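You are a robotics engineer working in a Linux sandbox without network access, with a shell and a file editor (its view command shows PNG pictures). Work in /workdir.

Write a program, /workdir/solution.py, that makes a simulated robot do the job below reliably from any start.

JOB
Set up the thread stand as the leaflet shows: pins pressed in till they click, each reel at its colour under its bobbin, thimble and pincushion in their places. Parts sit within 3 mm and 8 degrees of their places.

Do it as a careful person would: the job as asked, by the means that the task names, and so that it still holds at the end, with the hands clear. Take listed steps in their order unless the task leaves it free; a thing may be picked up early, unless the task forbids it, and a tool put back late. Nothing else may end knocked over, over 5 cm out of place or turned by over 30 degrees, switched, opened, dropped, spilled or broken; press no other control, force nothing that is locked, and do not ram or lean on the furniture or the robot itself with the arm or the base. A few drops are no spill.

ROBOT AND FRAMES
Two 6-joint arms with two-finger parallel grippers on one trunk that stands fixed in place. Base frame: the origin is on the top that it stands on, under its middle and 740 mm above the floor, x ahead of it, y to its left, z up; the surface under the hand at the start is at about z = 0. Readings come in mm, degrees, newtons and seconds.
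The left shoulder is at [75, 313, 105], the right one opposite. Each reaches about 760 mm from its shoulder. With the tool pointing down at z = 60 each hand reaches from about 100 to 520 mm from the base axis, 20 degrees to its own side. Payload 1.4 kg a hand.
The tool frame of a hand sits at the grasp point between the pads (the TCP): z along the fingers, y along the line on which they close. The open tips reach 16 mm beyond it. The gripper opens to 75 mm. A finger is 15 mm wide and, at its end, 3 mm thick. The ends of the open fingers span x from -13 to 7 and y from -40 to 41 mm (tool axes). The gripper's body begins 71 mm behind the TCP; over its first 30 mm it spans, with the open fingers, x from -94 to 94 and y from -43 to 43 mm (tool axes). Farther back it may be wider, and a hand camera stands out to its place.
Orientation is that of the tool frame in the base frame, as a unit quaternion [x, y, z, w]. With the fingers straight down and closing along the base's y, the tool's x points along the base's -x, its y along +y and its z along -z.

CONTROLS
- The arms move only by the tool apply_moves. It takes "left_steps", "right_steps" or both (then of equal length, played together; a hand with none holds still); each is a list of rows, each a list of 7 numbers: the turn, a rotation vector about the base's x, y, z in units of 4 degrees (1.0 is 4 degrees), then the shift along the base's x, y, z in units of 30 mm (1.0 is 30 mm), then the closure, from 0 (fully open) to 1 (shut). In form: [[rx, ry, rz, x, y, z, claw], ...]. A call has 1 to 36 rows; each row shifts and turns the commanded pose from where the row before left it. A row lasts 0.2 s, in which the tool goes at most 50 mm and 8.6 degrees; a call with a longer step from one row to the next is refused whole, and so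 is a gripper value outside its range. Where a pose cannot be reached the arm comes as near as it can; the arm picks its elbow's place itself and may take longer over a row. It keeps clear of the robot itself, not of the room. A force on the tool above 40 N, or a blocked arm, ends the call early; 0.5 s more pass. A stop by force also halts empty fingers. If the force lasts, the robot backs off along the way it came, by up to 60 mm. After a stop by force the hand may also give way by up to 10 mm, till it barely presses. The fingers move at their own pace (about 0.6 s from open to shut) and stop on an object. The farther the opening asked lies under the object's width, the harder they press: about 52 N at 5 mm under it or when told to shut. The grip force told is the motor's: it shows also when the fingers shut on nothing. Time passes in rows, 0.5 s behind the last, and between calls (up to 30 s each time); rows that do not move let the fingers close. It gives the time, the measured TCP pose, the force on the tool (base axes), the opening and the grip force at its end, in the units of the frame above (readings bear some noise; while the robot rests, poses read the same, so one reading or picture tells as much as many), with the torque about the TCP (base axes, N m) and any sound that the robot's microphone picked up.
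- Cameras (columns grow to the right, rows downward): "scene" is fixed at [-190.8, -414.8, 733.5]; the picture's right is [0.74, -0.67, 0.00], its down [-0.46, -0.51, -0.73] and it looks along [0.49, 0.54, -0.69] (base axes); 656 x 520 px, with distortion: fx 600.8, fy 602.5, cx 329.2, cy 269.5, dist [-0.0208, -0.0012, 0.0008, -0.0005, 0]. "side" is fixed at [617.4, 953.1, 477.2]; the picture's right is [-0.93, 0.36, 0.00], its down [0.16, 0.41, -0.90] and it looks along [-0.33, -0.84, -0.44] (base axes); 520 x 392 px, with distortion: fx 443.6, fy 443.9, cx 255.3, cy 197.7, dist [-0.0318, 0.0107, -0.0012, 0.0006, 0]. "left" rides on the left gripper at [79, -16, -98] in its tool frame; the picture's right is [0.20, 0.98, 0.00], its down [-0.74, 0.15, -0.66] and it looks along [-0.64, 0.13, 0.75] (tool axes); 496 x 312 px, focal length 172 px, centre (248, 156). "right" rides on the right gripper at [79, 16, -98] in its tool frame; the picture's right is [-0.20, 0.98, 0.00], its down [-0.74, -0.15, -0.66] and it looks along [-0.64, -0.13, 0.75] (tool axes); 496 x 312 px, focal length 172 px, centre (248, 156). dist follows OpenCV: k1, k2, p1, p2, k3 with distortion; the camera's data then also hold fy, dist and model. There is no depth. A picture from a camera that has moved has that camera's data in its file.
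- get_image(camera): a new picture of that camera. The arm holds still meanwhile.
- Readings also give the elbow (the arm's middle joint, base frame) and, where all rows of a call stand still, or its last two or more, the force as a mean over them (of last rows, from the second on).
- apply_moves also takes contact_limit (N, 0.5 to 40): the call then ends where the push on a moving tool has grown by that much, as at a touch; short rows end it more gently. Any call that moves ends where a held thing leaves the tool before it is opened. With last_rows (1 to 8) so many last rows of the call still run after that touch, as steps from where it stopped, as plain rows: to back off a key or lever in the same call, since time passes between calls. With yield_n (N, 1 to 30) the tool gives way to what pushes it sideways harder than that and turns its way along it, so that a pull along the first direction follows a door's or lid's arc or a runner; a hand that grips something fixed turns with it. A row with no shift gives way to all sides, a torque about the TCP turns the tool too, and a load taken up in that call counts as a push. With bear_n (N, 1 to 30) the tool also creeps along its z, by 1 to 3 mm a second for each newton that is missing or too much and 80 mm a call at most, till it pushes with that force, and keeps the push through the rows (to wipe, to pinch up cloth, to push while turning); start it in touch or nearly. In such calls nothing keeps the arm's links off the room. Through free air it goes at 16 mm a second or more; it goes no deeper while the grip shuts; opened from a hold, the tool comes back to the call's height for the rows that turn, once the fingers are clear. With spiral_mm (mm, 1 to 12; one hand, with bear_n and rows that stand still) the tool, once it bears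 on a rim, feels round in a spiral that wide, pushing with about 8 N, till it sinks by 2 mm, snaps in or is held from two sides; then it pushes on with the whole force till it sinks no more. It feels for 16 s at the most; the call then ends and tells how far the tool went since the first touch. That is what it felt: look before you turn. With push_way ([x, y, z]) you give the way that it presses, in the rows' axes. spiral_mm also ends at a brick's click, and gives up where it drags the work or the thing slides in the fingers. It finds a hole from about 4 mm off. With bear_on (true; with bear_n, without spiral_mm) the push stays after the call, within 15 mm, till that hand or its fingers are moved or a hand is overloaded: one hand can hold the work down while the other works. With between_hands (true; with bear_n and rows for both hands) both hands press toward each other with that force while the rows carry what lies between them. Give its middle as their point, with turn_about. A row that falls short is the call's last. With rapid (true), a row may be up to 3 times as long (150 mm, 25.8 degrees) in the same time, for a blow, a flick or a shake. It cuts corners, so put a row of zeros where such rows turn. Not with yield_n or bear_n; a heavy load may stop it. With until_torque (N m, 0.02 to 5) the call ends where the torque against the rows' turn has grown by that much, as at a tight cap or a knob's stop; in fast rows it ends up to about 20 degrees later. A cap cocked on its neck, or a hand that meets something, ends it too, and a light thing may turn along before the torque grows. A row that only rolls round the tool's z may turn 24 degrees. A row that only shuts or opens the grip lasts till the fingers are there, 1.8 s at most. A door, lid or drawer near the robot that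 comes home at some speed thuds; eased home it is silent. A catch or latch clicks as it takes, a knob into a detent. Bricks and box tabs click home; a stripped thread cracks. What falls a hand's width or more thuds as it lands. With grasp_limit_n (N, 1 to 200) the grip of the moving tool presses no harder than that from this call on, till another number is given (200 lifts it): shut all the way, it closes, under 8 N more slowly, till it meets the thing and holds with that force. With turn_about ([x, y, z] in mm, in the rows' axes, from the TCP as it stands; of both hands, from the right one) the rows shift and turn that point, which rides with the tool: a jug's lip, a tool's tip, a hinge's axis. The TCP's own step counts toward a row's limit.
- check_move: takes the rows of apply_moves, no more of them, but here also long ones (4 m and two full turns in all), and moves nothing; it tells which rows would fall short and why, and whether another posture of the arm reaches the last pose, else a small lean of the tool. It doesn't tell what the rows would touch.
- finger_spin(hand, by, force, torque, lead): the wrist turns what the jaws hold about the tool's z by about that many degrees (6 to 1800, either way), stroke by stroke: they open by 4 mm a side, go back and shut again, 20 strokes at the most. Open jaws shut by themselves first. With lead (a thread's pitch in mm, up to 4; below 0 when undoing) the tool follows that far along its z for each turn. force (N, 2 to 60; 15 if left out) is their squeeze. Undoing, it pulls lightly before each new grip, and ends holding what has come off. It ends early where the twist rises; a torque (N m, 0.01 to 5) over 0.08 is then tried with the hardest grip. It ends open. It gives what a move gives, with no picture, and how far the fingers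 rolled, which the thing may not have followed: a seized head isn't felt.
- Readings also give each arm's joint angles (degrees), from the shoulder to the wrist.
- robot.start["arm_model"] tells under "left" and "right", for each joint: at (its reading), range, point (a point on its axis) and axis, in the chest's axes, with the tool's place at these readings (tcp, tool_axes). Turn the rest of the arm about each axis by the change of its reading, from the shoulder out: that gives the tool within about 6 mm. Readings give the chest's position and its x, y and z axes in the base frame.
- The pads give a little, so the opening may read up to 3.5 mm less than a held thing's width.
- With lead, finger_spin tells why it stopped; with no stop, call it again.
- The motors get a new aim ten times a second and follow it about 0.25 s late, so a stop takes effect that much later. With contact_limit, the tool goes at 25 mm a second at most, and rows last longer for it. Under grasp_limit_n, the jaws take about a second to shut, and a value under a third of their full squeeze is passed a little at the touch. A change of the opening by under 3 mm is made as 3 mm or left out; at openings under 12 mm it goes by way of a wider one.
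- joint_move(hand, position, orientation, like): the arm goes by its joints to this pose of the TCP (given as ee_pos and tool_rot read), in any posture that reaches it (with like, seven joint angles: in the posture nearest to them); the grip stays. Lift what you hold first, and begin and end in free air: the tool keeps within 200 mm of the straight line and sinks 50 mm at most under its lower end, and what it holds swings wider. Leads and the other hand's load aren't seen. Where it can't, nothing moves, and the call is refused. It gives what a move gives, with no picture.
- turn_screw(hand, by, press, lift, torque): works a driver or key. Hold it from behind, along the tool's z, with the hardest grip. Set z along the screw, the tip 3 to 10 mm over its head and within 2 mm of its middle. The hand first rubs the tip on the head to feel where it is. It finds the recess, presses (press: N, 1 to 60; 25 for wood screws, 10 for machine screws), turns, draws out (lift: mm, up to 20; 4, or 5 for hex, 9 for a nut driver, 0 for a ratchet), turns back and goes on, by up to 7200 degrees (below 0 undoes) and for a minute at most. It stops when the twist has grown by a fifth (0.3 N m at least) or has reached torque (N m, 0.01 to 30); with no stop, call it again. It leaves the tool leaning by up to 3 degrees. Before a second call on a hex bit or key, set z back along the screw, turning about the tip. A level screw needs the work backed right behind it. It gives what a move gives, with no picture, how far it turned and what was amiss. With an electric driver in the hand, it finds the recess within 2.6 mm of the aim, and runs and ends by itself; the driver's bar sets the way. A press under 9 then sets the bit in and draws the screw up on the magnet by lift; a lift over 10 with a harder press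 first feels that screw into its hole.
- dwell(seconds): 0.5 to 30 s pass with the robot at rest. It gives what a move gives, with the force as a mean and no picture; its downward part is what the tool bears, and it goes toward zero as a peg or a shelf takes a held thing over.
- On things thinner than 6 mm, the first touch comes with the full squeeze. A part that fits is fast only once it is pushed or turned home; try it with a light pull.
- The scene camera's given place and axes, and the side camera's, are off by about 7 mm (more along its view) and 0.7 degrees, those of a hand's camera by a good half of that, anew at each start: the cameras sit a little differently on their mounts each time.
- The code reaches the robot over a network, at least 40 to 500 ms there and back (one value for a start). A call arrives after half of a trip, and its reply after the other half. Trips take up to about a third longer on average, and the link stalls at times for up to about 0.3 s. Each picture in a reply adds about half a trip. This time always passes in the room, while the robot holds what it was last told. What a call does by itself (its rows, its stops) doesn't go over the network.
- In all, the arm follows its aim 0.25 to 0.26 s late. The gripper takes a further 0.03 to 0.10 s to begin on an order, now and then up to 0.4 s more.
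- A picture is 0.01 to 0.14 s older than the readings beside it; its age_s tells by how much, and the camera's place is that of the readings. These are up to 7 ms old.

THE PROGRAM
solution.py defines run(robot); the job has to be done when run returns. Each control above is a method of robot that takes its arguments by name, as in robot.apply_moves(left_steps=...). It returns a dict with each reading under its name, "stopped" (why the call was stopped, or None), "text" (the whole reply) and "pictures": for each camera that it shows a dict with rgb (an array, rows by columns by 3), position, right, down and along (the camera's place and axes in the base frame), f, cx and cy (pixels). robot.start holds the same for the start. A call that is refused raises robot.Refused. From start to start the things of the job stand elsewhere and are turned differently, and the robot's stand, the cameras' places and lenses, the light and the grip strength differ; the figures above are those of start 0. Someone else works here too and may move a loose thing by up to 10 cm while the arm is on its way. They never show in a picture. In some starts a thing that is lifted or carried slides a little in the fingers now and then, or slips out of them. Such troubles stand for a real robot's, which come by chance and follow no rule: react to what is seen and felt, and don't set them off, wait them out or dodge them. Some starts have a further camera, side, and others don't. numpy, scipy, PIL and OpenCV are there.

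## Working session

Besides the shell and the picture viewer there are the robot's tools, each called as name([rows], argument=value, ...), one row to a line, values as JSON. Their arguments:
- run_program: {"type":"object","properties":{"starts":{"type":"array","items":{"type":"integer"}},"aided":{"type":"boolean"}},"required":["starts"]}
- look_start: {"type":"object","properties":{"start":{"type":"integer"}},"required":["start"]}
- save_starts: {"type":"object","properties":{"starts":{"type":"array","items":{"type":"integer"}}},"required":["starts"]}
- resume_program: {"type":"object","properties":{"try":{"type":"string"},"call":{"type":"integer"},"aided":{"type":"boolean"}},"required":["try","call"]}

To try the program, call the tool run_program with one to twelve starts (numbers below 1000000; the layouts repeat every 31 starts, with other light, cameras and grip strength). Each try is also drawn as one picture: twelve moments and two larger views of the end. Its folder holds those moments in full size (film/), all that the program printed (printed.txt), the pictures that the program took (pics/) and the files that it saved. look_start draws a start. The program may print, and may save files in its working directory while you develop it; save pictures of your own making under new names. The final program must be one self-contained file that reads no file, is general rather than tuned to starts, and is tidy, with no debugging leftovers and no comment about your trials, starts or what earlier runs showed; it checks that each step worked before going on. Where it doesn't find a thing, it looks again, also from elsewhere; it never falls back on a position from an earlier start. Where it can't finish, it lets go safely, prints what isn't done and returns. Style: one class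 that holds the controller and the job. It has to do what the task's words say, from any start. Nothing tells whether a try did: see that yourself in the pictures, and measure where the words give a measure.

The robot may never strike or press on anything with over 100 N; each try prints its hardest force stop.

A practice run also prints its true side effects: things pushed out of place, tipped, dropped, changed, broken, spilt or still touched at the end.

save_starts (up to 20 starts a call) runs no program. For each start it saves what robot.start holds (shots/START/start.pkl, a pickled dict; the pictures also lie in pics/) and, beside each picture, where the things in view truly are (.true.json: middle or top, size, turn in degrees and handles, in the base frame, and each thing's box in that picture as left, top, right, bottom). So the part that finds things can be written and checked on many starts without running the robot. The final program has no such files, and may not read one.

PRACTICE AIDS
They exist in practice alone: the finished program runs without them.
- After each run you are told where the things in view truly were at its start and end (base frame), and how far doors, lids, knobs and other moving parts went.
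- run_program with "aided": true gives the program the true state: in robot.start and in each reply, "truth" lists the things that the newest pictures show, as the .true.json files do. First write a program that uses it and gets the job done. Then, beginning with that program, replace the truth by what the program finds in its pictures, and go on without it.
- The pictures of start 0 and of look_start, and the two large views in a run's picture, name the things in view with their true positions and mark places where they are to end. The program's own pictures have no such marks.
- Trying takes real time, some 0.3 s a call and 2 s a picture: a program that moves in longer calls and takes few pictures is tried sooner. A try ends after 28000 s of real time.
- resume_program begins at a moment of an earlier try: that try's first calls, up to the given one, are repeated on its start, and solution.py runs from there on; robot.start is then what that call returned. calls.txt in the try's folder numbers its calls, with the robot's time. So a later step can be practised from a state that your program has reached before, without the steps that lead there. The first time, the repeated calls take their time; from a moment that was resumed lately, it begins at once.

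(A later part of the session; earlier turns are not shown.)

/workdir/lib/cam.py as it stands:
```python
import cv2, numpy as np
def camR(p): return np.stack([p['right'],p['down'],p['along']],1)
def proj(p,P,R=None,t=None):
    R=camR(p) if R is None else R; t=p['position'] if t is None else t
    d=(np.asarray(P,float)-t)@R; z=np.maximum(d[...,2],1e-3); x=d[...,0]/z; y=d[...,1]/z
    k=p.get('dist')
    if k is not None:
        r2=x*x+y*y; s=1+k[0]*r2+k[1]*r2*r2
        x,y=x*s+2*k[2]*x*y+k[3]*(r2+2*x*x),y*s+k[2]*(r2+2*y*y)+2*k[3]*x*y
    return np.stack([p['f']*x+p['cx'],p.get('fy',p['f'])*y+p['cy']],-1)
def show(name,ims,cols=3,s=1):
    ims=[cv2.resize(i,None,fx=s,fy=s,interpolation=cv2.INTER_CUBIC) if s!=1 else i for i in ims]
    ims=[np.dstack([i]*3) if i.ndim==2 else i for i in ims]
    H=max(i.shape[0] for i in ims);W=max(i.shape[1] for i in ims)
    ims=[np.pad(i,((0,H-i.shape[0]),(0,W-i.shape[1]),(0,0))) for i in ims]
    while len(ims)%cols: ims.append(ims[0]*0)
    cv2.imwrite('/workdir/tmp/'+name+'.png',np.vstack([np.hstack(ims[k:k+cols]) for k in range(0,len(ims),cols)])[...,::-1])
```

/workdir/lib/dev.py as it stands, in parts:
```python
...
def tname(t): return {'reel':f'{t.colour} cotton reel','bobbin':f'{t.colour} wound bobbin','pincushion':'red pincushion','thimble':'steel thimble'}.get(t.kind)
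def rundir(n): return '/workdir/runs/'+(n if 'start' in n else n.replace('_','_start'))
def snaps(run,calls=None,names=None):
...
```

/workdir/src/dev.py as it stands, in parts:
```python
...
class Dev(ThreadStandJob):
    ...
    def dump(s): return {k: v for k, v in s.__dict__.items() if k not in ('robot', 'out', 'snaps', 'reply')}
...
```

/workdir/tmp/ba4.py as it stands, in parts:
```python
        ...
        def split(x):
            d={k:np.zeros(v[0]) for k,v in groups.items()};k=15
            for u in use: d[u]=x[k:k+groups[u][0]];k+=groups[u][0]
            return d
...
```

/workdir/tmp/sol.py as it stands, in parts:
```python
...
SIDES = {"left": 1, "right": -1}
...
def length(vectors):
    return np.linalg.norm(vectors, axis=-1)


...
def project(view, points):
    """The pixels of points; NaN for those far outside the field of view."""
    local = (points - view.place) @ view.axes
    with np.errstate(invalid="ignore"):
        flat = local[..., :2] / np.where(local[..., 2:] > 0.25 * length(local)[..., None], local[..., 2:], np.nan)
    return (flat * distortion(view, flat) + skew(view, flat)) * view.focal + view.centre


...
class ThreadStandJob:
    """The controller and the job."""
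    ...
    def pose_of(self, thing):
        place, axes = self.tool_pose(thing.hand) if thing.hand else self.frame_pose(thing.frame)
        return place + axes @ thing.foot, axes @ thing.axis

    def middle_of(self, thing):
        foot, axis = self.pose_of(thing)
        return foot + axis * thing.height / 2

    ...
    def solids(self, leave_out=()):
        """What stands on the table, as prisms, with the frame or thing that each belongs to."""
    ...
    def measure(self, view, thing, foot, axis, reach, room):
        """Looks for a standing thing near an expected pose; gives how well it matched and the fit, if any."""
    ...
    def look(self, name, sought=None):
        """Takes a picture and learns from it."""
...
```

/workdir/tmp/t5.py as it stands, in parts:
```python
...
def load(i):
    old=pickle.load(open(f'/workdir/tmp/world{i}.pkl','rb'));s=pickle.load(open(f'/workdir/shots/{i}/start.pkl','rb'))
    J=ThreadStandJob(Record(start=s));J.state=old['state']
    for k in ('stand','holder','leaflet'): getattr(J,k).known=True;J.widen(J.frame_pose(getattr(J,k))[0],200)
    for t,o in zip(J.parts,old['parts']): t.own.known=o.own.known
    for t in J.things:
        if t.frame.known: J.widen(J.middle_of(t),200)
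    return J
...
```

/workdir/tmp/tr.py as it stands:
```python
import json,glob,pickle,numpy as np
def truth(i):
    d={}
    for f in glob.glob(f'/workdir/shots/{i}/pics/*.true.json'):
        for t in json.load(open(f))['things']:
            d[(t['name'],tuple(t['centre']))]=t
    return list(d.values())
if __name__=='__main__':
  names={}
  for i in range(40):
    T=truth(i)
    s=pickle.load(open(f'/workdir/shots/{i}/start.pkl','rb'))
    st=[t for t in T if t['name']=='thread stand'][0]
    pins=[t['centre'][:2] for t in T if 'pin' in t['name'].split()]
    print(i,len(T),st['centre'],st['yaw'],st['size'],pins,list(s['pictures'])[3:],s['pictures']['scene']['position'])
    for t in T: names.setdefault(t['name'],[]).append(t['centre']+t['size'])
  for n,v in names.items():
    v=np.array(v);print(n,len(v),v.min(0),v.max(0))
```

```bash
cd /workdir && cat src/4_motion.py src/5_job.py
```

```text
    # ---------------------------------------------------------------- moves

    def commands_for(self, hand, path, push):
        """The motors' commands that lead through true postures, allowing for the joints' errors, droop and play.

        A push (N) for each posture leads the motors on so far that the tool presses straight down with it.
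        """
        arm, path = self.arms[hand], np.asarray(path)
        places, axes, _ = chain(hand, path)
        levers = np.cross(axes, places[:, 6:] - places[:, :6])[..., 2] / 1000
        motors = self.motor_joints(hand, path) - np.reshape(push, (-1, 1)) * levers / STIFFNESS
        commands, reached, way = [arm.command], arm.joints.copy(), np.zeros(6)
        for target in motors:
            moving = np.abs(target - reached) > 0.07 * DEG
            way, reached = np.where(moving, np.sign(target - reached), way), np.where(moving, target, reached)
            lead = np.where(moving, PLAY * way, np.clip(commands[-1] - target - arm.bias, -PLAY, PLAY))
            commands.append(np.clip(target + arm.bias + lead, LIMITS[0] + 0.5 * DEG, LIMITS[1] - 0.5 * DEG))
        turns, shifts = steps_between(hand, commands)
        counts = np.maximum(length(turns) / (7.5 * DEG), length(shifts) / 44).astype(int) + 2
        return np.concatenate([np.linspace(a, b, n)[1:] for a, b, n in zip(commands, commands[1:], counts)]), way

    def rows_for(self, hand, commands):
        arm = self.arms[hand]
        turns, shifts = steps_between(hand, [arm.command, *commands])
        return np.c_[turns / (4 * DEG), shifts / 30, np.full(len(shifts), 1 - arm.opening / FULL_GAP)].tolist()

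    def drive(self, hand, path, touching=False, push=0.0):
        """Leads an arm through true postures, one a row."""
        arm = self.arms[hand]
        commands, way = self.commands_for(hand, path, push)
        for batch in np.split(commands, range(36, len(commands), 36)):
            arm.in_step = False
            self.take_readings(self.robot.apply_moves(**{f"{hand}_steps": self.rows_for(hand, batch)}))
            require(not self.reply["stopped"], f"the {hand} arm was stopped")
            require("out of reach" not in self.reply["text"], f"the {hand} arm fell short")
            arm.command, arm.in_step = batch[-1], True
            require(not arm.load or self.has(hand, arm.load), "it left the fingers")
        if not touching:
            arm.bias = arm.bias + 0.5 * np.abs(way) * np.clip(arm.command - arm.joints - PLAY * way - arm.bias,
                                                              -1.5 * DEG, 1.5 * DEG)

    def has(self, hand, thing):
        return self.arms[hand].gap > 0.4 * GRIPS[thing.kind][0]

    def get_in_step(self, hand):
        """Tells the arm where it is as an absolute pose, so that its commanded pose is known again."""
        arm = self.arms[hand]
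        if not arm.in_step:
            arm.command = arm.joints
            command = np.clip(arm.joints + arm.bias, LIMITS[0] + DEG, LIMITS[1] - DEG)
            place, tool = forward(hand, command)
            self.take_readings(self.robot.joint_move(hand=hand, position=place.tolist(),
                                                     orientation=Rotation.from_matrix(tool).as_quat().tolist()))
            arm.command, arm.in_step = command, True

    def travel(self, hand, goal, beyond=None):
        """Takes an arm through free air to a posture. With a posture beyond it, asks the robot about both first."""
        require(np.isfinite(goal).all(), "it is out of reach")
        ways = (self.route(hand, goal, margin) for margin in (16, 16, 9, 4))
        way, path = next((way for way in ways if way is not None), None), []
        require(way is not None, f"the {hand} arm finds no clear way")
        for a, b in zip(way, way[1:]):
            places = forward(hand, np.linspace(a, b, 9))[0]
            count = max(length(np.diff(places, axis=0)).sum() / 26, np.abs(b - a).sum() / (5 * DEG))
            shares = np.linspace(0, 1, int(count) + 5)[1:]
            path += list(a + (shares - 0.45 * np.sin(2 * np.pi * shares) / (2 * np.pi))[:, None] * (b - a))
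        if beyond is not None:
            commands = self.commands_for(hand, path + [beyond], 0)[0]
            rows = self.rows_for(hand, [*commands[-2::-(len(commands) // 30 + 1)][::-1], commands[-1]])
            answer = self.robot.check_move(**{f"{hand}_steps": rows})["text"]
            require("fall short" not in answer, "the robot is in its own way " + answer)
        self.drive(hand, path)

    def glide(self, hand, place, tool, pace=5.0, touching=False):
        """Moves the TCP along a straight line, by pace a row."""
        start, axes = self.tool_pose(hand)
        twist = spin_of(tool @ axes.T)
        shares = np.linspace(0, 1, int(max(length(place - start) / pace, length(twist) / (2 * DEG))) + 2)[1:, None]
        path = inverse(hand, start + shares * (place - start), spin(shares * twist) @ axes)
        require(np.isfinite(path).all(), "it is out of reach")
        self.drive(hand, path, touching)

    def trim(self, hand, point, place, tool, tolerance):
        """Brings a point of the tool to where a pose would put it, by moving as few joints as will do."""
        goal = place + tool @ point
        for attempt in range(7):
            joints = self.true_joints(hand)
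            places, axes, now = chain(hand, joints)
            here = places[6] + now @ point
            weights = np.array([1, 1, 0.5, 25, 25, 6])
            miss = np.r_[goal - here, spin_of(tool @ now.T)] * weights
            if length(miss) < tolerance or attempt == 6 or miss[2] < 0 and self.reply[f"{hand}_ft_force"][2] > 3.5:
                break
            slope = np.r_[np.cross(axes, here - places[:6]).T, axes.T] * weights[:, None]
            options = []
            for used in itertools.product((0, 1), repeat=6):
                step = np.linalg.lstsq(np.r_[slope * used, 8 * np.eye(6)], np.r_[miss, np.zeros(6)], rcond=None)[0]
                step[np.abs(step) < 0.08 * DEG] = 0
                jerk = ((slope * JERK * (step != 0)) ** 2).sum()
                options.append((length(miss - slope @ step) ** 2 + 0.5 * jerk, step))
            step = min(options, key=lambda option: option[0])[1]
            if not step.any():
                break
            self.drive(hand, [joints + step] * 2)

    def set_gap(self, hand, gap):
        arm = self.arms[hand]
        arm.opening = float(np.clip(gap, 0, FULL_GAP))
        rows = [[0] * 6 + [1 - arm.opening / FULL_GAP]] * 3
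        self.take_readings(self.robot.apply_moves(**{f"{hand}_steps": rows}))

    def look(self, name, sought=None):
        """Takes a picture and learns from it."""
        view = self.view_of(name, self.robot.get_image(camera=name)["pictures"][name])
        arm = self.arms.get(name)
        if arm and arm.tips_seen < 3 and arm.gap > 60 and not arm.load:
            self.calibrate_camera(view)
            self.mask_arms(view)
        if arm and arm.load:
            self.see_load(view, arm.load)
        self.see(view, sought)
        return view


    # ---------------------------------------------------------------- finding everything

    def park(self, hand):
        if np.abs(self.true_joints(hand) - self.parking(hand)).max() > 6 * DEG:
            self.travel(hand, self.parking(hand))

    def fixed_views(self):
        return [self.view_of(name, self.robot.get_image(camera=name)["pictures"][name]) for name in self.cameras]

    def survey(self):
        """Finds the furniture with the fixed cameras, then looks around with both hands."""
        views = [self.view_of(name, self.robot.start["pictures"][name]) for name in self.cameras]
        for hand in SIDES:
            self.get_in_step(hand)
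            self.look(hand)
            start = self.true_joints(hand)
            self.drive(hand, np.linspace(start, start - [0, 22 * DEG, 0, 0, 0, 0], 9)[1:])
            self.travel(hand, FOLDED)
        views += self.fixed_views()
        for hand, side in SIDES.items():
            self.travel(hand, FOLDED - [20 * side * DEG, 0, 0, 0, 0, 0])
        views += self.fixed_views()
        self.find_furniture(views, [self.stand, self.leaflet, self.holder])
        for view in views:
            self.see(view)
        views += self.look_around()
        if sum(dot.sightings > 0 for dot in self.dots) < 4:
            self.find_furniture(views, [self.stand])
            views = self.look_around()
        self.find_furniture([view for view in views if view.name in self.cameras], [self.leaflet])
        self.find_furniture(views, [self.holder])

    def look_around(self, sought=None):
        """Looks over the table with both hands and the fixed cameras, or until a sought thing is seen."""
        views = []
        for hand in SIDES:
            self.park(hand)
        for hand in SIDES:
            views += [self.look(name) for name in self.cameras]
            for lookout in LOOKOUTS:
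                if any(sought in view.seen for view in views):
                    return views
                views += self.look_from(hand, *lookout)
            self.park(hand)
        return views + [self.look(name) for name in self.cameras]

    def look_from(self, hand, bearing, out, yaw, tilt):
        """Looks from high over the table, if the hand can get there."""
        arm, bearing, yaw = self.arms[hand], bearing * SIDES[hand] * DEG, yaw * SIDES[hand] * DEG
        if not arm.load:
            arm.opening = FULL_GAP
        for height in (185, 170, 155):
            place = shoulder(hand) + [out * np.cos(bearing), out * np.sin(bearing), height]
            joints = inverse(hand, place, attitude(bearing + yaw, tilt * DEG))
            if self.leeway(hand, joints) > 2 * DEG:
                if self.clearance(hand, joints[None], max(arm.gap, arm.opening), load=arm.load) > 18:
                    if not self.attempt(self.travel, hand, joints):
                        return [self.look(hand)]
                break
        return []

    def find_again(self, frame):
        """Finds the stand or the holder after it has been moved."""
        self.loosen(frame, 40, 10 * DEG)
        self.find_furniture(self.look_around(), [frame])
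        for thing in self.things:
            if thing.frame is frame:
                thing.misses = 0
        for name in self.cameras:
            self.look(name)

    # ---------------------------------------------------------------- taking

    def see_load(self, view, thing):
        """Measures how the held thing sits in the fingers, also after it has slid in them.

        A pin looks alike all along its length, so how far it has slid is left to the touch.
        """
        (place, tool), grip = view.tool, thing.grip
        foot, axis, slack = place + tool @ grip.foot, tool @ grip.axis, np.diag(grip.slack) @ np.kron(np.eye(2), tool.T)
        clear = self.clear_of(view, thing, foot, axis, *self.solids())
        best = self.fit(view, thing, foot, axis, clear, slack, place) or Record(support=0)
        if best.support < 0.6 and thing.kind != "pin":
            fits = [self.fit(view, thing, foot - slide * UP, axis, clear, 2 * slack, place) for slide in span(-6, 18, 3)]
            slid = max(filter(None, fits), key=lambda fit: fit.support, default=best)
            if slid.support > max(best.support + 0.2, 0.55):
                self.note("slid", thing.foot, thing.axis, (slid.foot - place) @ tool, slid.axis @ tool, best.support, slid.support)
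                best, grip.foot, grip.axis = slid, (slid.foot - place) @ tool, slid.axis @ tool
        self.note("load", best.support and best.amounts, best.support)
        if best.support > 0.45:
            thing.foot, thing.axis = (best.foot - place) @ tool, best.axis @ tool

    def take(self, thing, plan):
        """Picks a thing up. Returns without it if it is elsewhere than was planned for."""
        hand, tool, arm, planned = plan.hand, plan.tool, self.arms[plan.hand], self.pose_of(thing)
        lift, sightings = self.lift(thing, planned[1]), thing.sightings

        def above(rise):
            return self.pose_of(thing)[0] - tool @ plan.hold + rise * UP

        self.park(other_than(hand))
        thing.tried.append((hand, tool, planned[0]))
        arm.opening = GRIPS[thing.kind][0] + 16
        self.travel(hand, inverse(hand, above(lift), tool), inverse(hand, above(0), tool))
        self.look(hand, thing)
        foot, axis = self.pose_of(thing)
        if not thing.misses and (length(foot - planned[0]) > 6 or length(axis - planned[1]) > 8 * DEG):
            thing.tried.pop()
            return
        require(thing.misses < 2, "it is not where it was seen")
        for rise in (min(lift - 6, thing.height + 6 - GRIPS[thing.kind][1] * axis[2]), 0, 0, 0):
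            self.glide(hand, above(rise), tool)
            self.trim(hand, plan.hold, above(rise), tool, 1.2)
            self.look(hand, thing if rise else None)
            off = above(rise) - self.tool_pose(hand)[0]
            self.note("take", rise, thing.misses, off)
            require(not rise or not thing.misses or thing.sightings > sightings and thing.kind in ("pin", "thimble"),
                    "it is not where it was seen")
            require(length(off) < 6, "it has been moved")
            if rise == 0 and length(off) < 1.6:
                break
        self.set_gap(hand, 0)
        self.note("shut", arm.gap)
        require(abs(arm.gap + 1 - GRIPS[thing.kind][0]) < 2.5, "the fingers missed it")
        (foot, axis), (place, tool) = self.pose_of(thing), self.tool_pose(hand)
        thing.hand, thing.done, thing.misses, arm.load = hand, False, 0, thing
        thing.foot, thing.axis = self.foot_first(thing, (foot - place) @ tool * [1, 0, 1], unit(axis @ tool * [1, 0, 1]))
        thing.grip = Record(foot=thing.foot, axis=thing.axis, up=tool[2], slack=GRIP_SLACK * (1 if axis[2] > 0.7 else 2))
        self.glide(hand, place + lift * UP, tool, 4)
        self.look(hand)
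        thing.tried.pop()

    # ---------------------------------------------------------------- placing

    def offset(self, thing, seat):
        """Where a thing's foot is, counted from its seat."""
        return self.pose_of(thing)[0] - self.in_frame(seat.frame, seat.point)

    def stance_at(self, thing, seat):
        """The best tool axes with which the held thing goes onto a seat, or None."""
        up = thing.axis if seat.upright else thing.grip.up
        cost, tools = self.seatings(thing.hand, thing, thing.foot[None], up[None], seat)
        self.note("stance", cost.min(), tools[0, cost.argmin()][:, 0], tools[0, cost.argmin()][:, 2])
        return tools[0, cost.argmin()] if np.isfinite(cost).any() else None

    def carry(self, thing, seat, tool):
        """Takes the held thing to over a seat."""
        foot = self.in_frame(seat.frame, seat.point)
        thing.tried.append((thing.hand, tool, foot))
        self.park(other_than(thing.hand))
        self.travel(thing.hand, inverse(thing.hand, foot + seat.rise * UP - tool @ thing.foot, tool))
        return self.look(thing.hand)

    def move_foot(self, thing, seat, offset, tool, touching=False):
        """Brings the held thing's foot to an offset from its seat."""
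        tool = uprighting(tool @ thing.axis) @ tool if seat.upright else tool
        place = self.in_frame(seat.frame, seat.point) + offset - tool @ thing.foot
        self.glide(thing.hand, place, tool, 2.5 if length(offset - self.offset(thing, seat)) < 20 else 5, touching)
        if not touching:
            self.trim(thing.hand, thing.foot, place, tool, 0.35 * seat.play + 0.2)
        return self.offset(thing, seat)

    def press(self, hand, force):
        self.drive(hand, [self.true_joints(hand)] * 6, True, force * np.array([0.25, 0.5, 0.75, 1, 1, 1]))

    def press_home(self, thing, seat):
        """Presses a pin harder and harder as long as it sinks. Tells whether it has clicked."""
        self.heard = ""
        for force in (16, 22, 28):
            before = self.offset(thing, seat)[2]
            self.press(thing.hand, force)
            after = self.offset(thing, seat)[2]
            self.note("press", force, self.offset(thing, seat), self.reply[f"{thing.hand}_ft_force"], self.heard)
            if "snap" in self.heard or after > max(seat.entry - 7, before - 4):
                break
        self.drive(thing.hand, [self.true_joints(thing.hand)] * 4, True, force * np.array([0.5, 0.2, 0, 0]))
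        return "snap" in self.heard

    def enter(self, thing, seat, tool):
        """Dabs for the seat's opening, each time where it is likeliest to be, and pushes the thing home."""
        hand, spots = thing.hand, grid(span(-6, 6, 0.4), span(-6, 6, 0.4), [0])
        chance = np.exp(-0.5 * (length(spots) / 1.0) ** 2) + 0.03 * np.exp(-0.5 * (length(spots) / 3) ** 2)

        def finds(places):
            return 0.92 / (1 + (length(places[..., None, :] - spots) / seat.play) ** 6)

        for _ in range(12):
            aim = spots[np.argmax(finds(spots) @ chance)]
            for _ in range(3):
                self.move_foot(thing, seat, aim + (seat.entry + 4) * UP, tool)
                view = self.look(hand)
                off = self.offset(thing, seat)
                self.note("hover", aim, off, self.pose_of(thing)[1] / DEG, [t.name for t in view.seen if t.frame is seat.frame].__len__())
                if length((off - aim)[:2]) < 0.5 * seat.play + 0.3 or off[2] > seat.entry + 6:
                    break
            touch = self.move_foot(thing, seat, aim + (seat.entry - 6.5) * UP, tool, True)
            self.note("dab", touch, self.reply[f"{hand}_ft_force"])
            if thing.kind == "pin":
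                if self.press_home(thing, seat):
                    return
            elif touch[2] < seat.entry - 3:
                down = self.move_foot(thing, seat, touch * [1, 1, 0] - 0.5 * UP, tool, True)
                self.note("down", down, self.reply[f"{hand}_ft_force"])
                if down[2] < max(4, seat.entry - 9):
                    return
            if touch[2] > seat.entry + 2.5:
                thing.grip.foot = thing.grip.foot - thing.grip.axis * (touch[2] - seat.entry)
                thing.foot = thing.foot - thing.axis * (touch[2] - seat.entry)
            else:
                chance *= 1 - finds(touch * [1, 1, 0])
            self.move_foot(thing, seat, self.offset(thing, seat) * [1, 1, 0] + (seat.entry + 5) * UP, tool, True)
        require(False, "it does not go in")

    def put(self, thing, seat, tool):
        """Seats the held thing on the stand and lets go of it."""
        self.loosen(self.stand, 0.3, 0.1 * DEG)
        view = self.carry(thing, seat, tool)
        if not any(mark.frame is self.stand for mark in view.seen) and sum(dot.misses > 0 for dot in self.dots) > 1:
            self.find_again(self.stand)
            return
        self.enter(thing, seat, tool)
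        self.note("seated", self.offset(thing, seat), self.tool_pose(thing.hand)[1][:, 0], self.state[self.stand.slot][2] / DEG)
        thing.frame, thing.foot, thing.axis, thing.done, thing.tried = seat.frame, seat.point, UP, True, []
        self.let_go(thing, seat.rise)

    def set_aside(self, thing, goal):
        """Sets the held thing down on a clear spot, upright if it can, from where it can go on to its goal."""
        options = []
        for upright in (True, False)[thing.kind == "pin":]:
            axis = UP if upright else self.tool_pose(thing.hand)[1] @ thing.axis
            height = 0 if upright else -self.floor_under(thing, np.zeros(3), uprighting(thing.grip.up) @ thing.axis)
            for spot in self.free_spots(thing.hand, self.in_frame(goal.frame, goal.point)):
                place, axes = self.frame_pose(self.stand)
                seat = Record(frame=self.stand, point=(spot + height * UP - place) @ axes, entry=0, rise=40,
                              upright=upright)
                tool = self.stance_at(thing, seat)
                if tool is not None:
                    options.append((self.plan(thing, spot + height * UP, tool @ thing.axis, goal).cost, seat, tool))
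                    if options[-1][0] < 12:
                        break
            if options:
                break
        require(options, "there is no room to set it down")
        _, seat, tool = min(options, key=lambda option: option[0])
        self.carry(thing, seat, tool)
        self.move_foot(thing, seat, -1.5 * UP, tool, True)
        foot, axis = self.pose_of(thing)
        self.leave_loose(thing, foot, UP if seat.upright else axis, 3)
        self.let_go(thing, seat.rise)

    def leave_loose(self, thing, foot, axis, spread):
        """Notes that a thing rests on the table by itself."""
        middle = foot + axis * thing.height / 2
        self.set_frame(thing.own, [middle[0], middle[1], 0], [spread, spread, DEG])
        thing.frame, thing.axis, thing.done, thing.misses = thing.own, axis, False, 0
        thing.foot = foot - middle * [1, 1, 0] - self.floor_under(thing, foot, axis) * UP

    def let_go(self, thing, rise):
        """Opens the fingers and raises them clear."""
        hand, arm = thing.hand, self.arms[thing.hand]
        thing.hand, arm.load, thing.misses = None, None, 0
        self.set_gap(hand, arm.gap + 13)
        place, tool = self.tool_pose(hand)
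        self.glide(hand, place + rise * UP, tool, 6)
        self.note("placed", thing.name, thing in self.look(hand, thing).seen, thing.misses)
```

```bash
cd /workdir && cat src/6_work.py src/dev.py mk.py lib/dev.py lib/ed.py; cat tmp/boot.py; cat tmp/gauge2.py
```

```text
    # ---------------------------------------------------------------- the job

    def seat_at(self, kind, surface):
        height, entry, play = FITS[kind]
        return Record(frame=self.stand, point=surface + height * UP, entry=entry, play=play, upright=True,
                      rise=max(entry + 16, SIZES[kind][1] + 9 - GRIPS[kind][1]))

    def attempt(self, step, *arguments):
        """Runs a step. If it breaks off, brings the hands into a safe state and gives the trouble."""
        try:
            return step(*arguments)
        except (RuntimeError, self.robot.Refused) as trouble:
            self.note("TROUBLE", str(trouble)[:200], self.reply["stopped"], self.heard)
            self.loosen(self.stand, 2, 0.5 * DEG)
            for hand in SIDES:
                try:
                    self.recover(hand)
                except (RuntimeError, self.robot.Refused) as more:
                    self.note("MORE", str(more)[:200])
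            return str(trouble)

    def recover(self, hand):
        """Takes stock of what a hand holds and raises it clear."""
        arm = self.arms[hand]
        self.get_in_step(hand)
        if arm.load and not self.has(hand, arm.load):
            thing, arm.load = arm.load, None
            thing.hand, thing.frame, thing.own.known, thing.tried = None, thing.own, False, []
            self.take_readings(self.robot.dwell(seconds=3))
        if not arm.load and arm.opening == 0:
            self.set_gap(hand, arm.gap + 16)
        place, tool = self.tool_pose(hand)
        places = place + span(0, 90, 10)[:, None] * UP
        joints = inverse(hand, places, tool)
        count = max(np.cumprod(self.leeway(hand, joints) > 0).sum(), 1)
        clear = self.clearance(hand, joints[:count], arm.gap, load=arm.load)
        best = np.argmax(np.minimum(clear, 14).round())
        if best:
            self.glide(hand, places[best], tool, touching=True)

    def fetch(self, choices, seat):
        """Picks up whichever of some things is handiest, by a hold that suits the seat."""
        if any(thing.frame is self.holder and thing.misses > 1 for thing in choices):
            self.find_again(self.holder)
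        choices = [thing for thing in choices if thing.frame.known and thing.misses < 2] or choices[:1]
        if not choices[0].frame.known or choices[0].misses > 1:
            self.look_around(choices[0])
            require(choices[0].frame.known, "it is not to be seen")
        plans = []
        for thing in choices:
            plans.append(self.plan(thing, *self.pose_of(thing), seat))
            if plans[-1].cost < 1:
                break
        plan, thing = min(zip(plans, choices), key=lambda pair: pair[0].cost)
        require(np.isfinite(plan.cost), "no hand can take it")
        self.note("plan", thing.name, plan.cost, plan.hand, plan.tool[:, 2], *self.pose_of(thing))
        self.take(thing, plan)

    def install(self, choices, seat):
        """Brings one of some things to a seat, or a step nearer to it."""
        if not any(thing.hand for thing in choices):
            self.fetch(choices, seat)
        for thing in choices:
            if thing.hand:
                tool = self.stance_at(thing, seat)
                if tool is None:
                    self.set_aside(thing, seat)
                else:
                    self.put(thing, seat, tool)

    def work(self):
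        self.survey()
        steps = [(self.pins, self.seat_at("pin", hole)) for hole in HOLES]
        steps += [([thing], self.seat_at(thing.kind, hole))
                  for things in (self.reels, self.bobbins) for thing, hole in zip(things, HOLES)]
        steps += [([self.cushion], self.seat_at("pincushion", RECESS)), ([self.thimble], self.seat_at("thimble", PEG))]
        for things, seat in steps:
            choices, trouble = [thing for thing in things if not thing.done], None
            for _ in range(8):
                trouble = self.attempt(self.install, choices, seat)
                if any(thing.done for thing in choices):
                    break
            else:
                print(f"Not done: {choices[0].name}: {trouble}")
                if any(thing.hand for thing in choices) or choices[0].kind == "pin":
                    return
        for hand in SIDES:
            self.park(hand)

    def note(self, *words):
        pass


def run(robot):
    ThreadStandJob(robot).work()


import pickle, time, traceback, os
np.set_printoptions(precision=2, suppress=True, linewidth=200)
class Spy:
    def __init__(s, robot): s.r, s.n, s.start, s.Refused, s.truth, s.log = robot, 0, robot.start, robot.Refused, None, []
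    def __getattr__(s, name):
        def call(**k):
            s.n += 1
            t = time.time(); r = getattr(s.r, name)(**k); r['real'] = time.time() - t
            if name == 'get_image' and r.get('truth'): s.truth = r['truth']
            s.log.append((s.n, name, k, {a: b for a, b in r.items() if a != 'pictures'}))
            return r
        return call
class Dev(ThreadStandJob):
    def __init__(s, robot):
        s.out = open('notes.txt', 'w'); s.snaps = open('snaps.pkl', 'wb'); s.t0 = time.time()
        super().__init__(Spy(robot))
    def note(s, *w):
        f = lambda a: '%.2f' % a if isinstance(a, float) else '(' + ' '.join(map(f, a)) + ')' if isinstance(a, tuple) else str(a)
        print('#%d' % s.robot.n, *map(f, w), file=s.out, flush=True)
    def dump(s): return {k: v for k, v in s.__dict__.items() if k not in ('robot', 'out', 'snaps', 'reply')}
    def view_of(s, name, picture):
        pickle.dump((s.robot.n, name, {k: v for k, v in picture.items() if k != 'rgb'}, s.dump(), s.robot.truth), s.snaps)
        return super().view_of(name, picture)
    def restore(s, path, call):
        with open(path, 'rb') as f:
            while True:
                n, _, _, d, _ = pickle.load(f)
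                if n == call: break
        s.__dict__.update(d); s.robot.n = n; s.t0 = time.time()
    def go(s):
        try: s.main()
        except Exception: print(traceback.format_exc()[-900:])
        s.note('real', time.time() - s.t0, 'cpu', time.process_time(), 'MB', __import__('resource').getrusage(0).ru_maxrss // 1000)
        pickle.dump((s.robot.log, s.dump()), open('log.pkl', 'wb')); s.snaps.close()
    def main(s): s.work()
def run(robot): Dev(robot).go()
import sys,glob
s=''.join(open(f).read() for f in sorted(glob.glob('/workdir/src/[0-9]*.py')))
for a in sys.argv[1:]: s+=open(a).read()
compile(s,'s','exec');open('/workdir/solution.py','w').write(s)
import sys,glob,pickle,json,time,os
sys.path[:0]=['/workdir/lib','/workdir/tmp']
def source(): return ''.join(open(f).read() for f in sorted(glob.glob('/workdir/src/[0-9]*.py')))
open('/workdir/tmp/sol.py','w').write(source())
from sol import *
from cam import show
from tr import truth
np.set_printoptions(precision=2,suppress=True,linewidth=170)
def poly(im,px,s,col,o=(0,0)):
    px=px[np.isfinite(px[:,0])]
    if len(px)>2: cv2.polylines(im,[np.round(cv2.convexHull(((px-o+.5)*s-.5).astype(np.float32))*16).astype(np.int32)],True,col,1,cv2.LINE_AA,4)
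def draw(J,v,s=1,box=None,solids=True):
    im=np.clip(v.image,0,255).astype(np.uint8);m=v.arms.copy()
    for f in v.fingers.values(): m|=f
    o=np.array(box[:2] if box else (0,0))
    if box: im=im[box[1]:box[3],box[0]:box[2]];m=m[box[1]:box[3],box[0]:box[2]]
    im=cv2.resize(im,None,fx=s,fy=s,interpolation=cv2.INTER_CUBIC);m=cv2.resize(m,im.shape[1::-1],interpolation=cv2.INTER_NEAREST)
    cv2.drawContours(im,cv2.findContours(m,cv2.RETR_LIST,cv2.CHAIN_APPROX_NONE)[0],-1,(255,128,0),1)
    if solids:
      for ow,so in zip(*J.solids(J.parts)): poly(im,project(v,prism_corners(so)),s,(0,200,255),o)
    for t in J.things:
        if t.frame.known or t.hand:
            seen=any(t is u for u in getattr(v,'seen',[]))
            for _,_,px in J.outline(v,t,*J.pose_of(t)): poly(im,px,s,(0,255,0) if seen else (255,0,255) if t.hand else (255,0,0),o)
    return im
def tname(t): return {'reel':f'{t.colour} cotton reel','bobbin':f'{t.colour} wound bobbin','pincushion':'red pincushion','thimble':'steel thimble'}.get(t.kind)
def rundir(n): return '/workdir/runs/'+(n if 'start' in n else n.replace('_','_start'))
def snaps(run,calls=None,names=None):
    d=rundir(run)
    files=sorted([f for f in glob.glob(d+'/pics/*.png') if not os.path.basename(f).startswith('000_')],key=lambda f:int(os.path.basename(f).split('_')[0]))
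    gi=[int(l.split()[0]) for l in open(d+'/calls.txt') if 'get_image' in l];fmap=dict(zip(gi[::-1],files[::-1]))
    with open(d+'/snaps.pkl','rb') as f:
        while True:
            try: n,name,pic,st,tr=pickle.load(f)
            except Exception: return
            if calls is not None and n not in calls or names and name not in names: continue
            fn=fmap.get(n,'') if n else f'{d}/pics/000_{name}.png'
            if not os.path.exists(fn): continue
            pic['rgb']=cv2.imread(fn)[...,::-1].copy()
            J=ThreadStandJob.__new__(ThreadStandJob);J.__dict__=st;J.n=n;J.truth=tr
            J.robot=Record(get_image=lambda camera,p=pic:{'pictures':{camera:p}},n=n)
            yield J,name,pic
def logof(run): return pickle.load(open(rundir(run)+'/log.pkl','rb'))
def sub(f,a,b):
    f='/workdir/src/'+[n for n in sorted(__import__('os').listdir('/workdir/src')) if n.startswith(str(f))][0]
    s=open(f).read();assert s.count(a)==1,(f,s.count(a),a);open(f,'w').write(s.replace(a,b))
def between(f,a,b,new):
    f='/workdir/src/'+[n for n in sorted(__import__('os').listdir('/workdir/src')) if n.startswith(str(f))][0]
    s=open(f).read();i=s.index(a);j=s.index(b,i+len(a)) if b else len(s);open(f,'w').write(s[:i]+new+s[j:])
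import sys,resource;sys.path[:0]=['/workdir/lib']
from dev import *
for run in sys.argv[1:]:
    d=rundir(run);files=sorted(glob.glob(d+'/pics/*.png'),key=lambda f:(int(os.path.basename(f).split('_')[0]),f));S=[];V=[]
    with open(d+'/snaps.pkl','rb') as f:
        while True:
            try: S.append(pickle.load(f))
            except Exception: break
    S=[s for s in S if s[0]];files=[f for f in files if not os.path.basename(f).startswith('000_')]
    for (n,name,pic,st,tr),fn in zip(S,files):
        pic['rgb']=cv2.imread(fn)[...,::-1].copy();J=ThreadStandJob.__new__(ThreadStandJob);J.__dict__=st
        J.robot=Record(get_image=lambda camera,p=pic:{'pictures':{camera:p}},n=n);V.append(J.look(name))
    T={t['name']:t for s in S for t in (s[4] or [])};st=T['thread stand']
    def pe(): return round(min(length(J.pose_of(p)[0][:2]-T['brass reel pin']['centre'][:2]) for p in J.pins))
    print(run,[sum(v.name==h for v in V) for h in SIDES],'stand',(J.state[J.stand.slot]-[*st['centre'][:2],st['yaw']*DEG]).round(2),[d.sightings for d in J.dots],'leaf',J.state[J.leaflet.slot],'pin',pe(),end=' -> ')
    F=[v for v in V if v.name in J.cameras]
    J.find_furniture(F,[J.leaflet,J.holder]);print(J.state[J.leaflet.slot],pe(),end=' ');J.find_furniture(V,[J.holder]);print(pe())
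    print('    ',[(t.name,t.sightings,t.misses,int(length(J.pose_of(t)[0][:2]-T[tname(t)]['centre'][:2])) if t.frame.known and tname(t) in T else None) for t in J.parts[6:] if not t.frame.known or t.sightings<2 or tname(t) not in T or length(J.pose_of(t)[0][:2]-T[tname(t)]['centre'][:2])>6],[int(J.parking(h)[0]/DEG) for h in SIDES],flush=True)
import sys;sys.path[:0]=['/workdir/lib']
from dev import *
import sol
from scipy.optimize import least_squares
for run in sys.argv[1:]:
    d=rundir(run);files=sorted(glob.glob(d+'/pics/*.png'),key=lambda f:(int(os.path.basename(f).split('_')[0]),f));S=[]
    with open(d+'/snaps.pkl','rb') as f:
        while True:
            try: S.append(pickle.load(f))
            except Exception: break
    S=[s for s in S if s[0]];files=[f for f in files if not os.path.basename(f).startswith('000_')];T={t['name']:t for s in S for t in (s[4] or [])};O={h:[] for h in list(SIDES)+['scene','side']}
    for (n,name,pic,st,tr),fn in zip(S,files):
        pic['rgb']=cv2.imread(fn)[...,::-1].copy();J=ThreadStandJob.__new__(ThreadStandJob);J.__dict__=st
        J.robot=Record(get_image=lambda camera,p=pic:{'pictures':{camera:p}},n=n);v=J.look(name)
        for t in v.seen:
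            if tname(t) in T and length(J.middle_of(t)-T[tname(t)]['centre'])<45:
                m,f=J.measure(v,t,*J.pose_of(t),4,J.solids())
                if f: O[name].append((v,project(v,f.foot+f.axis*t.height/2),np.r_[T[tname(t)]['centre'][:2],t.height/2]))
    print(run)
    for h in SIDES:
        sl=J.arms[h].slot;x0=J.state.copy()
        for free in (0.01,30):
            def res(x):
                J.state[sl]=x0[sl];J.state[sl][:17]=x[:17];J.state[sl][17:]=0;r=[];last=None
                for v,px,P in O[h]:
                    if v is not last: J.aim(v);v.place=v.place+x[17:];last=v
                    r+=list((project(v,P)-px)/.7)
                return np.r_[np.nan_to_num(r),(x[:11]-ARM_MEAN[:11])/ARM_SPREAD[:11],(x[11:14]-x0[sl][11:14])/1,x[14:17]/ARM_SPREAD[14:17],x[17:]/free]
            if len(O[h])>8:
                s=least_squares(res,np.r_[x0[sl][:17],0,0,0],loss='soft_l1',x_scale=np.r_[ARM_SPREAD[:17],[free]*3]);print('  ',h,len(O[h]),'cost %.0f'%s.cost,(s.x[:6]/DEG).round(1),s.x[17:].round(1))
        J.state=x0
    print('   cams',*[np.r_[J.state[s][:3],J.state[s][3:]/DEG].round(1) for s in J.cameras.values()])
```

```bash
cd /workdir && ls runs | tail -30; time python tmp/gauge2.py 015_31 015_36 015_40 015_44 015_48 015_51 015_3 015_4
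```

```text
004_start16
004_start4
004_start6
005_start6
006_start12
007_start12
008_start12
009_start4
010_start9
011_start9
012_start9
013_start0
013_start12
013_start9
014_start1
014_start2
014_start3
014_start4
014_start6
014_start7
014_start8
014_start9
015_start3
015_start31
015_start36
015_start4
015_start40
015_start44
015_start48
015_start51
015_31
   left 47 cost 21 [-0.7  0.1 -0.7  0.1  0.5  0.9] [-0.  0.  0.]
   left 47 cost 18 [-0.8 -0.3  0.5 -1.1  0.4  0.9] [0.1 0.9 5.1]
   right 34 cost 54 [-0.7  4.  -1.   2.4 -1.   2. ] [0. 0. 0.]
   right 34 cost 12 [ 0.2 -0.6  0.7  2.8  0.2  1. ] [15.4  4.1 -1.1]
   cams [ 3.1  0.6  5.  -1.1  0.1 -0.4] [14.   0.1  6.4 -0.  -0.2 -0.6]
015_36
   left 48 cost 180 [-1.9  2.7 -0.6  1.4  2.9  0.8] [ 0. -0.  0.]
   left 48 cost 38 [-1.  -0.6  1.6  0.5  2.2  0.4] [11.3 -2.   7. ]
   right 10 cost 27 [  7.   -7.9   1.7  -5.4  -1.3 -10. ] [-0. -0. -0.]
   right 10 cost 4 [ 0.   0.1 -0.9 -5.7  0.3 -2.7] [-27.2  -6.5   0. ]
   cams [-12.2   2.8  21.5  -0.   -0.3  -0.4] [-5.5 16.   4.3 -0.7  0.1  0.1]
015_40
   left 34 cost 107 [-0.7 -4.7  1.  -3.  -0.4  1.6] [-0.  0.  0.]
   left 34 cost 13 [ 0.1 -0.4 -0.1 -2.9 -0.4  1.4] [-10.4   1.7   2. ]
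   right 44 cost 127 [ 0.5 -2.5  0.8 -1.9 -0.1 -1.1] [-0. -0. -0.]
   right 44 cost 17 [ 0.2  0.2 -1.  -1.5 -0.3 -1.2] [-8.9 -0.6 -3.1]
   cams [ 3.2 -3.8  9.3  0.3  0.4  0.2] [ 5.2 -0.5  4.1 -0.2 -0.4 -0.1]
015_44
   left 50 cost 273 [-1.8  5.9 -2.8  3.3  1.3  1.4] [ 0. -0.  0.]
   left 50 cost 21 [-0.2 -0.   1.4  1.2  0.4 -0.9] [14.6 -1.2  6.6]
   right 29 cost 27 [ 0.7  0.4 -1.2  0.9 -0.2  4.2] [0. 0. 0.]
   right 29 cost 9 [-0.1 -0.2  0.5  0.1  0.   4.5] [4.8 6.1 3.1]
   cams [-10.4  10.   14.7  -0.4   0.2   0.1] [-21.9   7.3   3.6  -0.1   0.2   0.1]
015_48
   left 30 cost 80 [ 0.   2.  -0.5  1.9  0.2 -2.9] [ 0.  0. -0.]
   left 30 cost 8 [-0.2 -0.3  0.1  2.5 -0.6 -2.9] [13.3 -1.1 -2.5]
   right 43 cost 295 [ 0.8 -6.   1.3 -2.  -1.7  0.6] [-0. -0. -0.]
   right 43 cost 21 [ 0.7  0.3 -0.3 -3.8 -1.7  0.6] [-13.8   3.4   4.3]
   cams [  6.2 -16.8  13.4   0.1  -0.8   1.9] [ 2.9 -5.  11.3 -0.7 -0.9  2.2]
015_51
   left 46 cost 215 [-0.4  4.1 -1.7  1.5 -0.4  1. ] [0. 0. 0.]
   left 46 cost 22 [-0.  -0.4  1.2  0.3 -1.5  1.3] [9.5 2.9 3.5]
   cams [-1.8 -2.8  0.5 -0.2  0.3 -0.2] [-7.  -0.5 -4.7 -0.7  0.3 -0. ]
015_3
   left 51 cost 59 [-0.3 -1.5  0.2 -0.9  0.5  1.3] [-0.  0.  0.]
   left 51 cost 18 [-0.6 -0.6 -0.4 -0.6  0.6  1.4] [-2.9  0.6 -0.5]
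   right 39 cost 21 [-0.3  0.8 -0.4 -0.   2.   0.9] [ 0. -0.  0.]
   right 39 cost 14 [ 0.2  0.2 -0.2 -0.2  2.3  0.5] [ 2.6 -2.7  1.3]
   cams [ 6.8  6.3  3.8 -0.2 -0.8 -0.6] [ 2.  -2.9  4.6 -0.  -0.6 -0. ]
015_4
   left 42 cost 199 [ 0.5 -5.1  0.8 -3.9 -0.3  0.4] [-0.  0.  0.]
   left 42 cost 18 [-0.6 -0.3  1.1 -5.8  0.3  2.2] [-14.8   1.1   9.4]
   right 35 cost 52 [-0.3  2.2 -0.4  1.9  1.  -2.5] [ 0. -0. -0.]
   right 35 cost 17 [-0.3  0.9 -0.3  2.1  2.3 -2.6] [ 8.1 -3.1 -2.1]
   cams [-8.9 13.5  8.   0.5  0.5 -0.8] [27.5  8.   2.5  0.1 -0.6 -0.9]
real	2m13.792s
user	1m59.519s
sys	0m1.255s
```

View /workdir/start0/pics/000_scene.png

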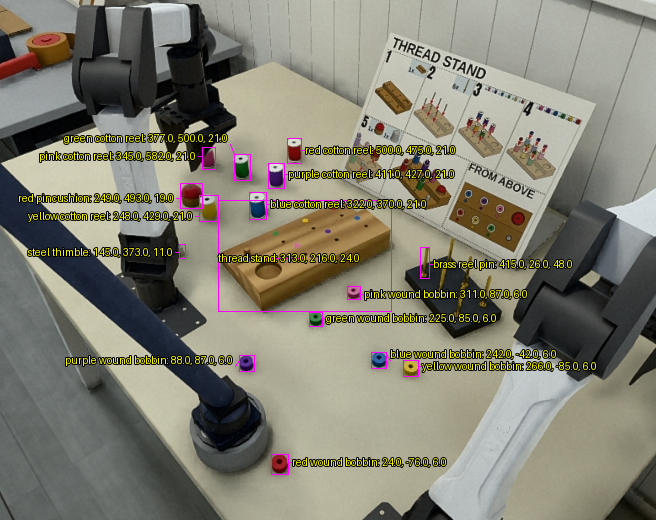

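```bash
cd /workdir && cat > tmp/obs.py <<'E'
import sys;sys.path[:0]=['/workdir/lib']
from dev import *
for run in sys.argv[1:]:
    d=rundir(run);files=sorted(glob.glob(d+'/pics/*.png'),key=lambda f:(int(os.path.basename(f).split('_')[0]),f));S=[]
    with open(d+'/snaps.pkl','rb') as f:
        while True:
            try: S.append(pickle.load(f))
            except Exception: break
    S=[s for s in S if s[0]];files=[f for f in files if not os.path.basename(f).startswith('000_')];T={t['name']:t for s in S for t in (s[4] or [])};O={h:[] for h in list(SIDES)+['scene','side']}
    for (n,name,pic,st,tr),fn in zip(S,files):
        pic['rgb']=cv2.imread(fn)[...,::-1].copy();J=ThreadStandJob.__new__(ThreadStandJob);J.__dict__=st
        J.robot=Record(get_image=lambda camera,p=pic:{'pictures':{camera:p}},n=n);v=J.look(name)
        for t in v.seen:
            if tname(t) in T and length(J.middle_of(t)-T[tname(t)]['centre'])<45:
                m,f=J.measure(v,t,*J.pose_of(t),4,J.solids())
                if f: O[name].append(dict(n=n,joints=v.joints,way=J.arms[name].way.copy() if name in SIDES else None,focal=v.focal,centre=v.centre,lens=v.lens,told=v.told,px=project(v,f.foot+f.axis*t.height/2),P=np.r_[T[tname(t)]['centre'][:2],t.height/2]))
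    pickle.dump((O,{h:J.state[J.arms[h].slot] for h in SIDES}),open(f'tmp/obs_{run}.pkl','wb'))
E
(python tmp/obs.py 015_31 015_36 015_40 015_44 & python tmp/obs.py 015_48 015_51 015_3 015_4; wait); ls tmp/obs*; python - <<'E'
import pickle
for s in (0,1,2):
    d=pickle.load(open(f'/workdir/shots/{s}/start.pkl','rb'))
    print(s,d['chest position'],d['left_ee_pos'],d['right_ee_pos'],d['left_joint angles'],d['right_joint angles']); print(d['arm_model']['left'])
E
```

```text
tmp/obs.pkl
tmp/obs.py
tmp/obs_015_3.pkl
tmp/obs_015_31.pkl
tmp/obs_015_36.pkl
tmp/obs_015_4.pkl
tmp/obs_015_40.pkl
tmp/obs_015_44.pkl
tmp/obs_015_48.pkl
tmp/obs_015_51.pkl
0 [-0.1, 0.1, 105.1] [244.6, 492.3, 111.7] [398.0, -294.9, 119.2] [-39.9, 5.9, 0.0, 101.4, 72.7, 90.4, -39.7] [0.5, 26.3, 0.0, 73.7, 81.6, 89.5, 0.7]
{'at': [-39.92, 5.91, 0.0, 101.43, 72.66, 90.37, -39.66], 'range': [[-148.0, 173.0], [-88.0, 118.0], [0.0, 0.0], [2.0, 175.0], [-88.0, 88.0], [2.0, 178.0], [-118.0, 118.0]], 'point': [[60.0, 300.0, -40.9], [75.4, 312.8, 0.0], [75.4, 312.8, 0.0], [96.2, 330.3, 262.6], [289.3, 491.8, 246.9], [319.6, 517.2, 172.9], [289.1, 492.0, 137.6]], 'axis': [[0.0, 0.0, -1.0], [-0.6417, 0.767, 0.0], [0.0, 0.0, 0.0], [-0.6417, 0.767, 0.0], [-0.6417, 0.767, 0.0], [0.767, 0.6417, 0.0], [0.0041, -0.0049, 1.0]], 'slides': [False, False, False, False, False, False, False], 'tcp': [244.6, 492.4, 6.8], 'tool_axes': [[-1.0, -0.0044, 0.0041], [-0.0044, 1.0, 0.0049], [-0.0041, 0.0049, -1.0]]}
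1 [-0.1, -0.1, 105.0] [397.9, 295.1, 112.5] [397.5, -295.5, 119.1] [0.5, 25.3, 0.0, 76.5, 79.0, 89.6, 0.7] [0.5, 26.3, 0.0, 73.7, 81.7, 89.6, 0.9]
{'at': [0.53, 25.31, 0.0, 76.47, 78.97, 89.57, 0.66], 'range': [[-148.0, 173.0], [-88.0, 118.0], [0.0, 0.0], [2.0, 175.0], [-88.0, 88.0], [2.0, 178.0], [-118.0, 118.0]], 'point': [[60.0, 300.0, -40.9], [80.0, 299.8, 0.0], [80.0, 299.8, 0.0], [192.9, 298.7, 238.7], [445.0, 296.4, 247.4], [483.5, 296.1, 172.9], [443.5, 296.2, 138.1]], 'axis': [[0.0, 0.0, -1.0], [0.0093, 1.0, 0.0], [0.0, 0.0, 0.0], [0.0093, 1.0, 0.0], [0.0093, 1.0, 0.0], [0.9999, -0.0093, -0.0133], [0.0134, 0.0074, 0.9999]], 'slides': [False, False, False, False, False, False, False], 'tcp': [397.8, 295.1, 7.7], 'tool_axes': [[-0.9999, -0.0022, 0.0134], [-0.0023, 1.0, -0.0073], [-0.0134, -0.0074, -0.9999]]}
2 [-0.2, 0.0, 105.2] [396.0, 295.5, 112.3] [397.0, -296.0, 119.2] [0.4, 25.2, 0.0, 76.7, 79.2, 89.5, 0.6] [0.4, 26.3, 0.0, 73.7, 81.9, 89.7, 0.8]
{'at': [0.44, 25.22, 0.0, 76.7, 79.18, 89.55, 0.59], 'range': [[-148.0, 173.0], [-88.0, 118.0], [0.0, 0.0], [2.0, 175.0], [-88.0, 88.0], [2.0, 178.0], [-118.0, 118.0]], 'point': [[60.0, 300.0, -40.9], [80.0, 299.8, 0.0], [80.0, 299.8, 0.0], [192.5, 299.0, 238.9], [444.6, 297.0, 246.9], [482.7, 296.7, 172.2], [442.5, 296.8, 137.7]], 'axis': [[0.0, 0.0, -1.0], [0.0077, 1.0, 0.0], [0.0, 0.0, 0.0], [0.0077, 1.0, 0.0], [0.0077, 1.0, 0.0], [0.9998, -0.0077, -0.0192], [0.0193, 0.0077, 0.9998]], 'slides': [False, False, False, False, False, False, False], 'tcp': [396.0, 295.6, 7.5], 'tool_axes': [[-0.9998, -0.0025, 0.0193], [-0.0027, 1.0, -0.0077], [-0.0193, -0.0077, -0.9998]]}
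```

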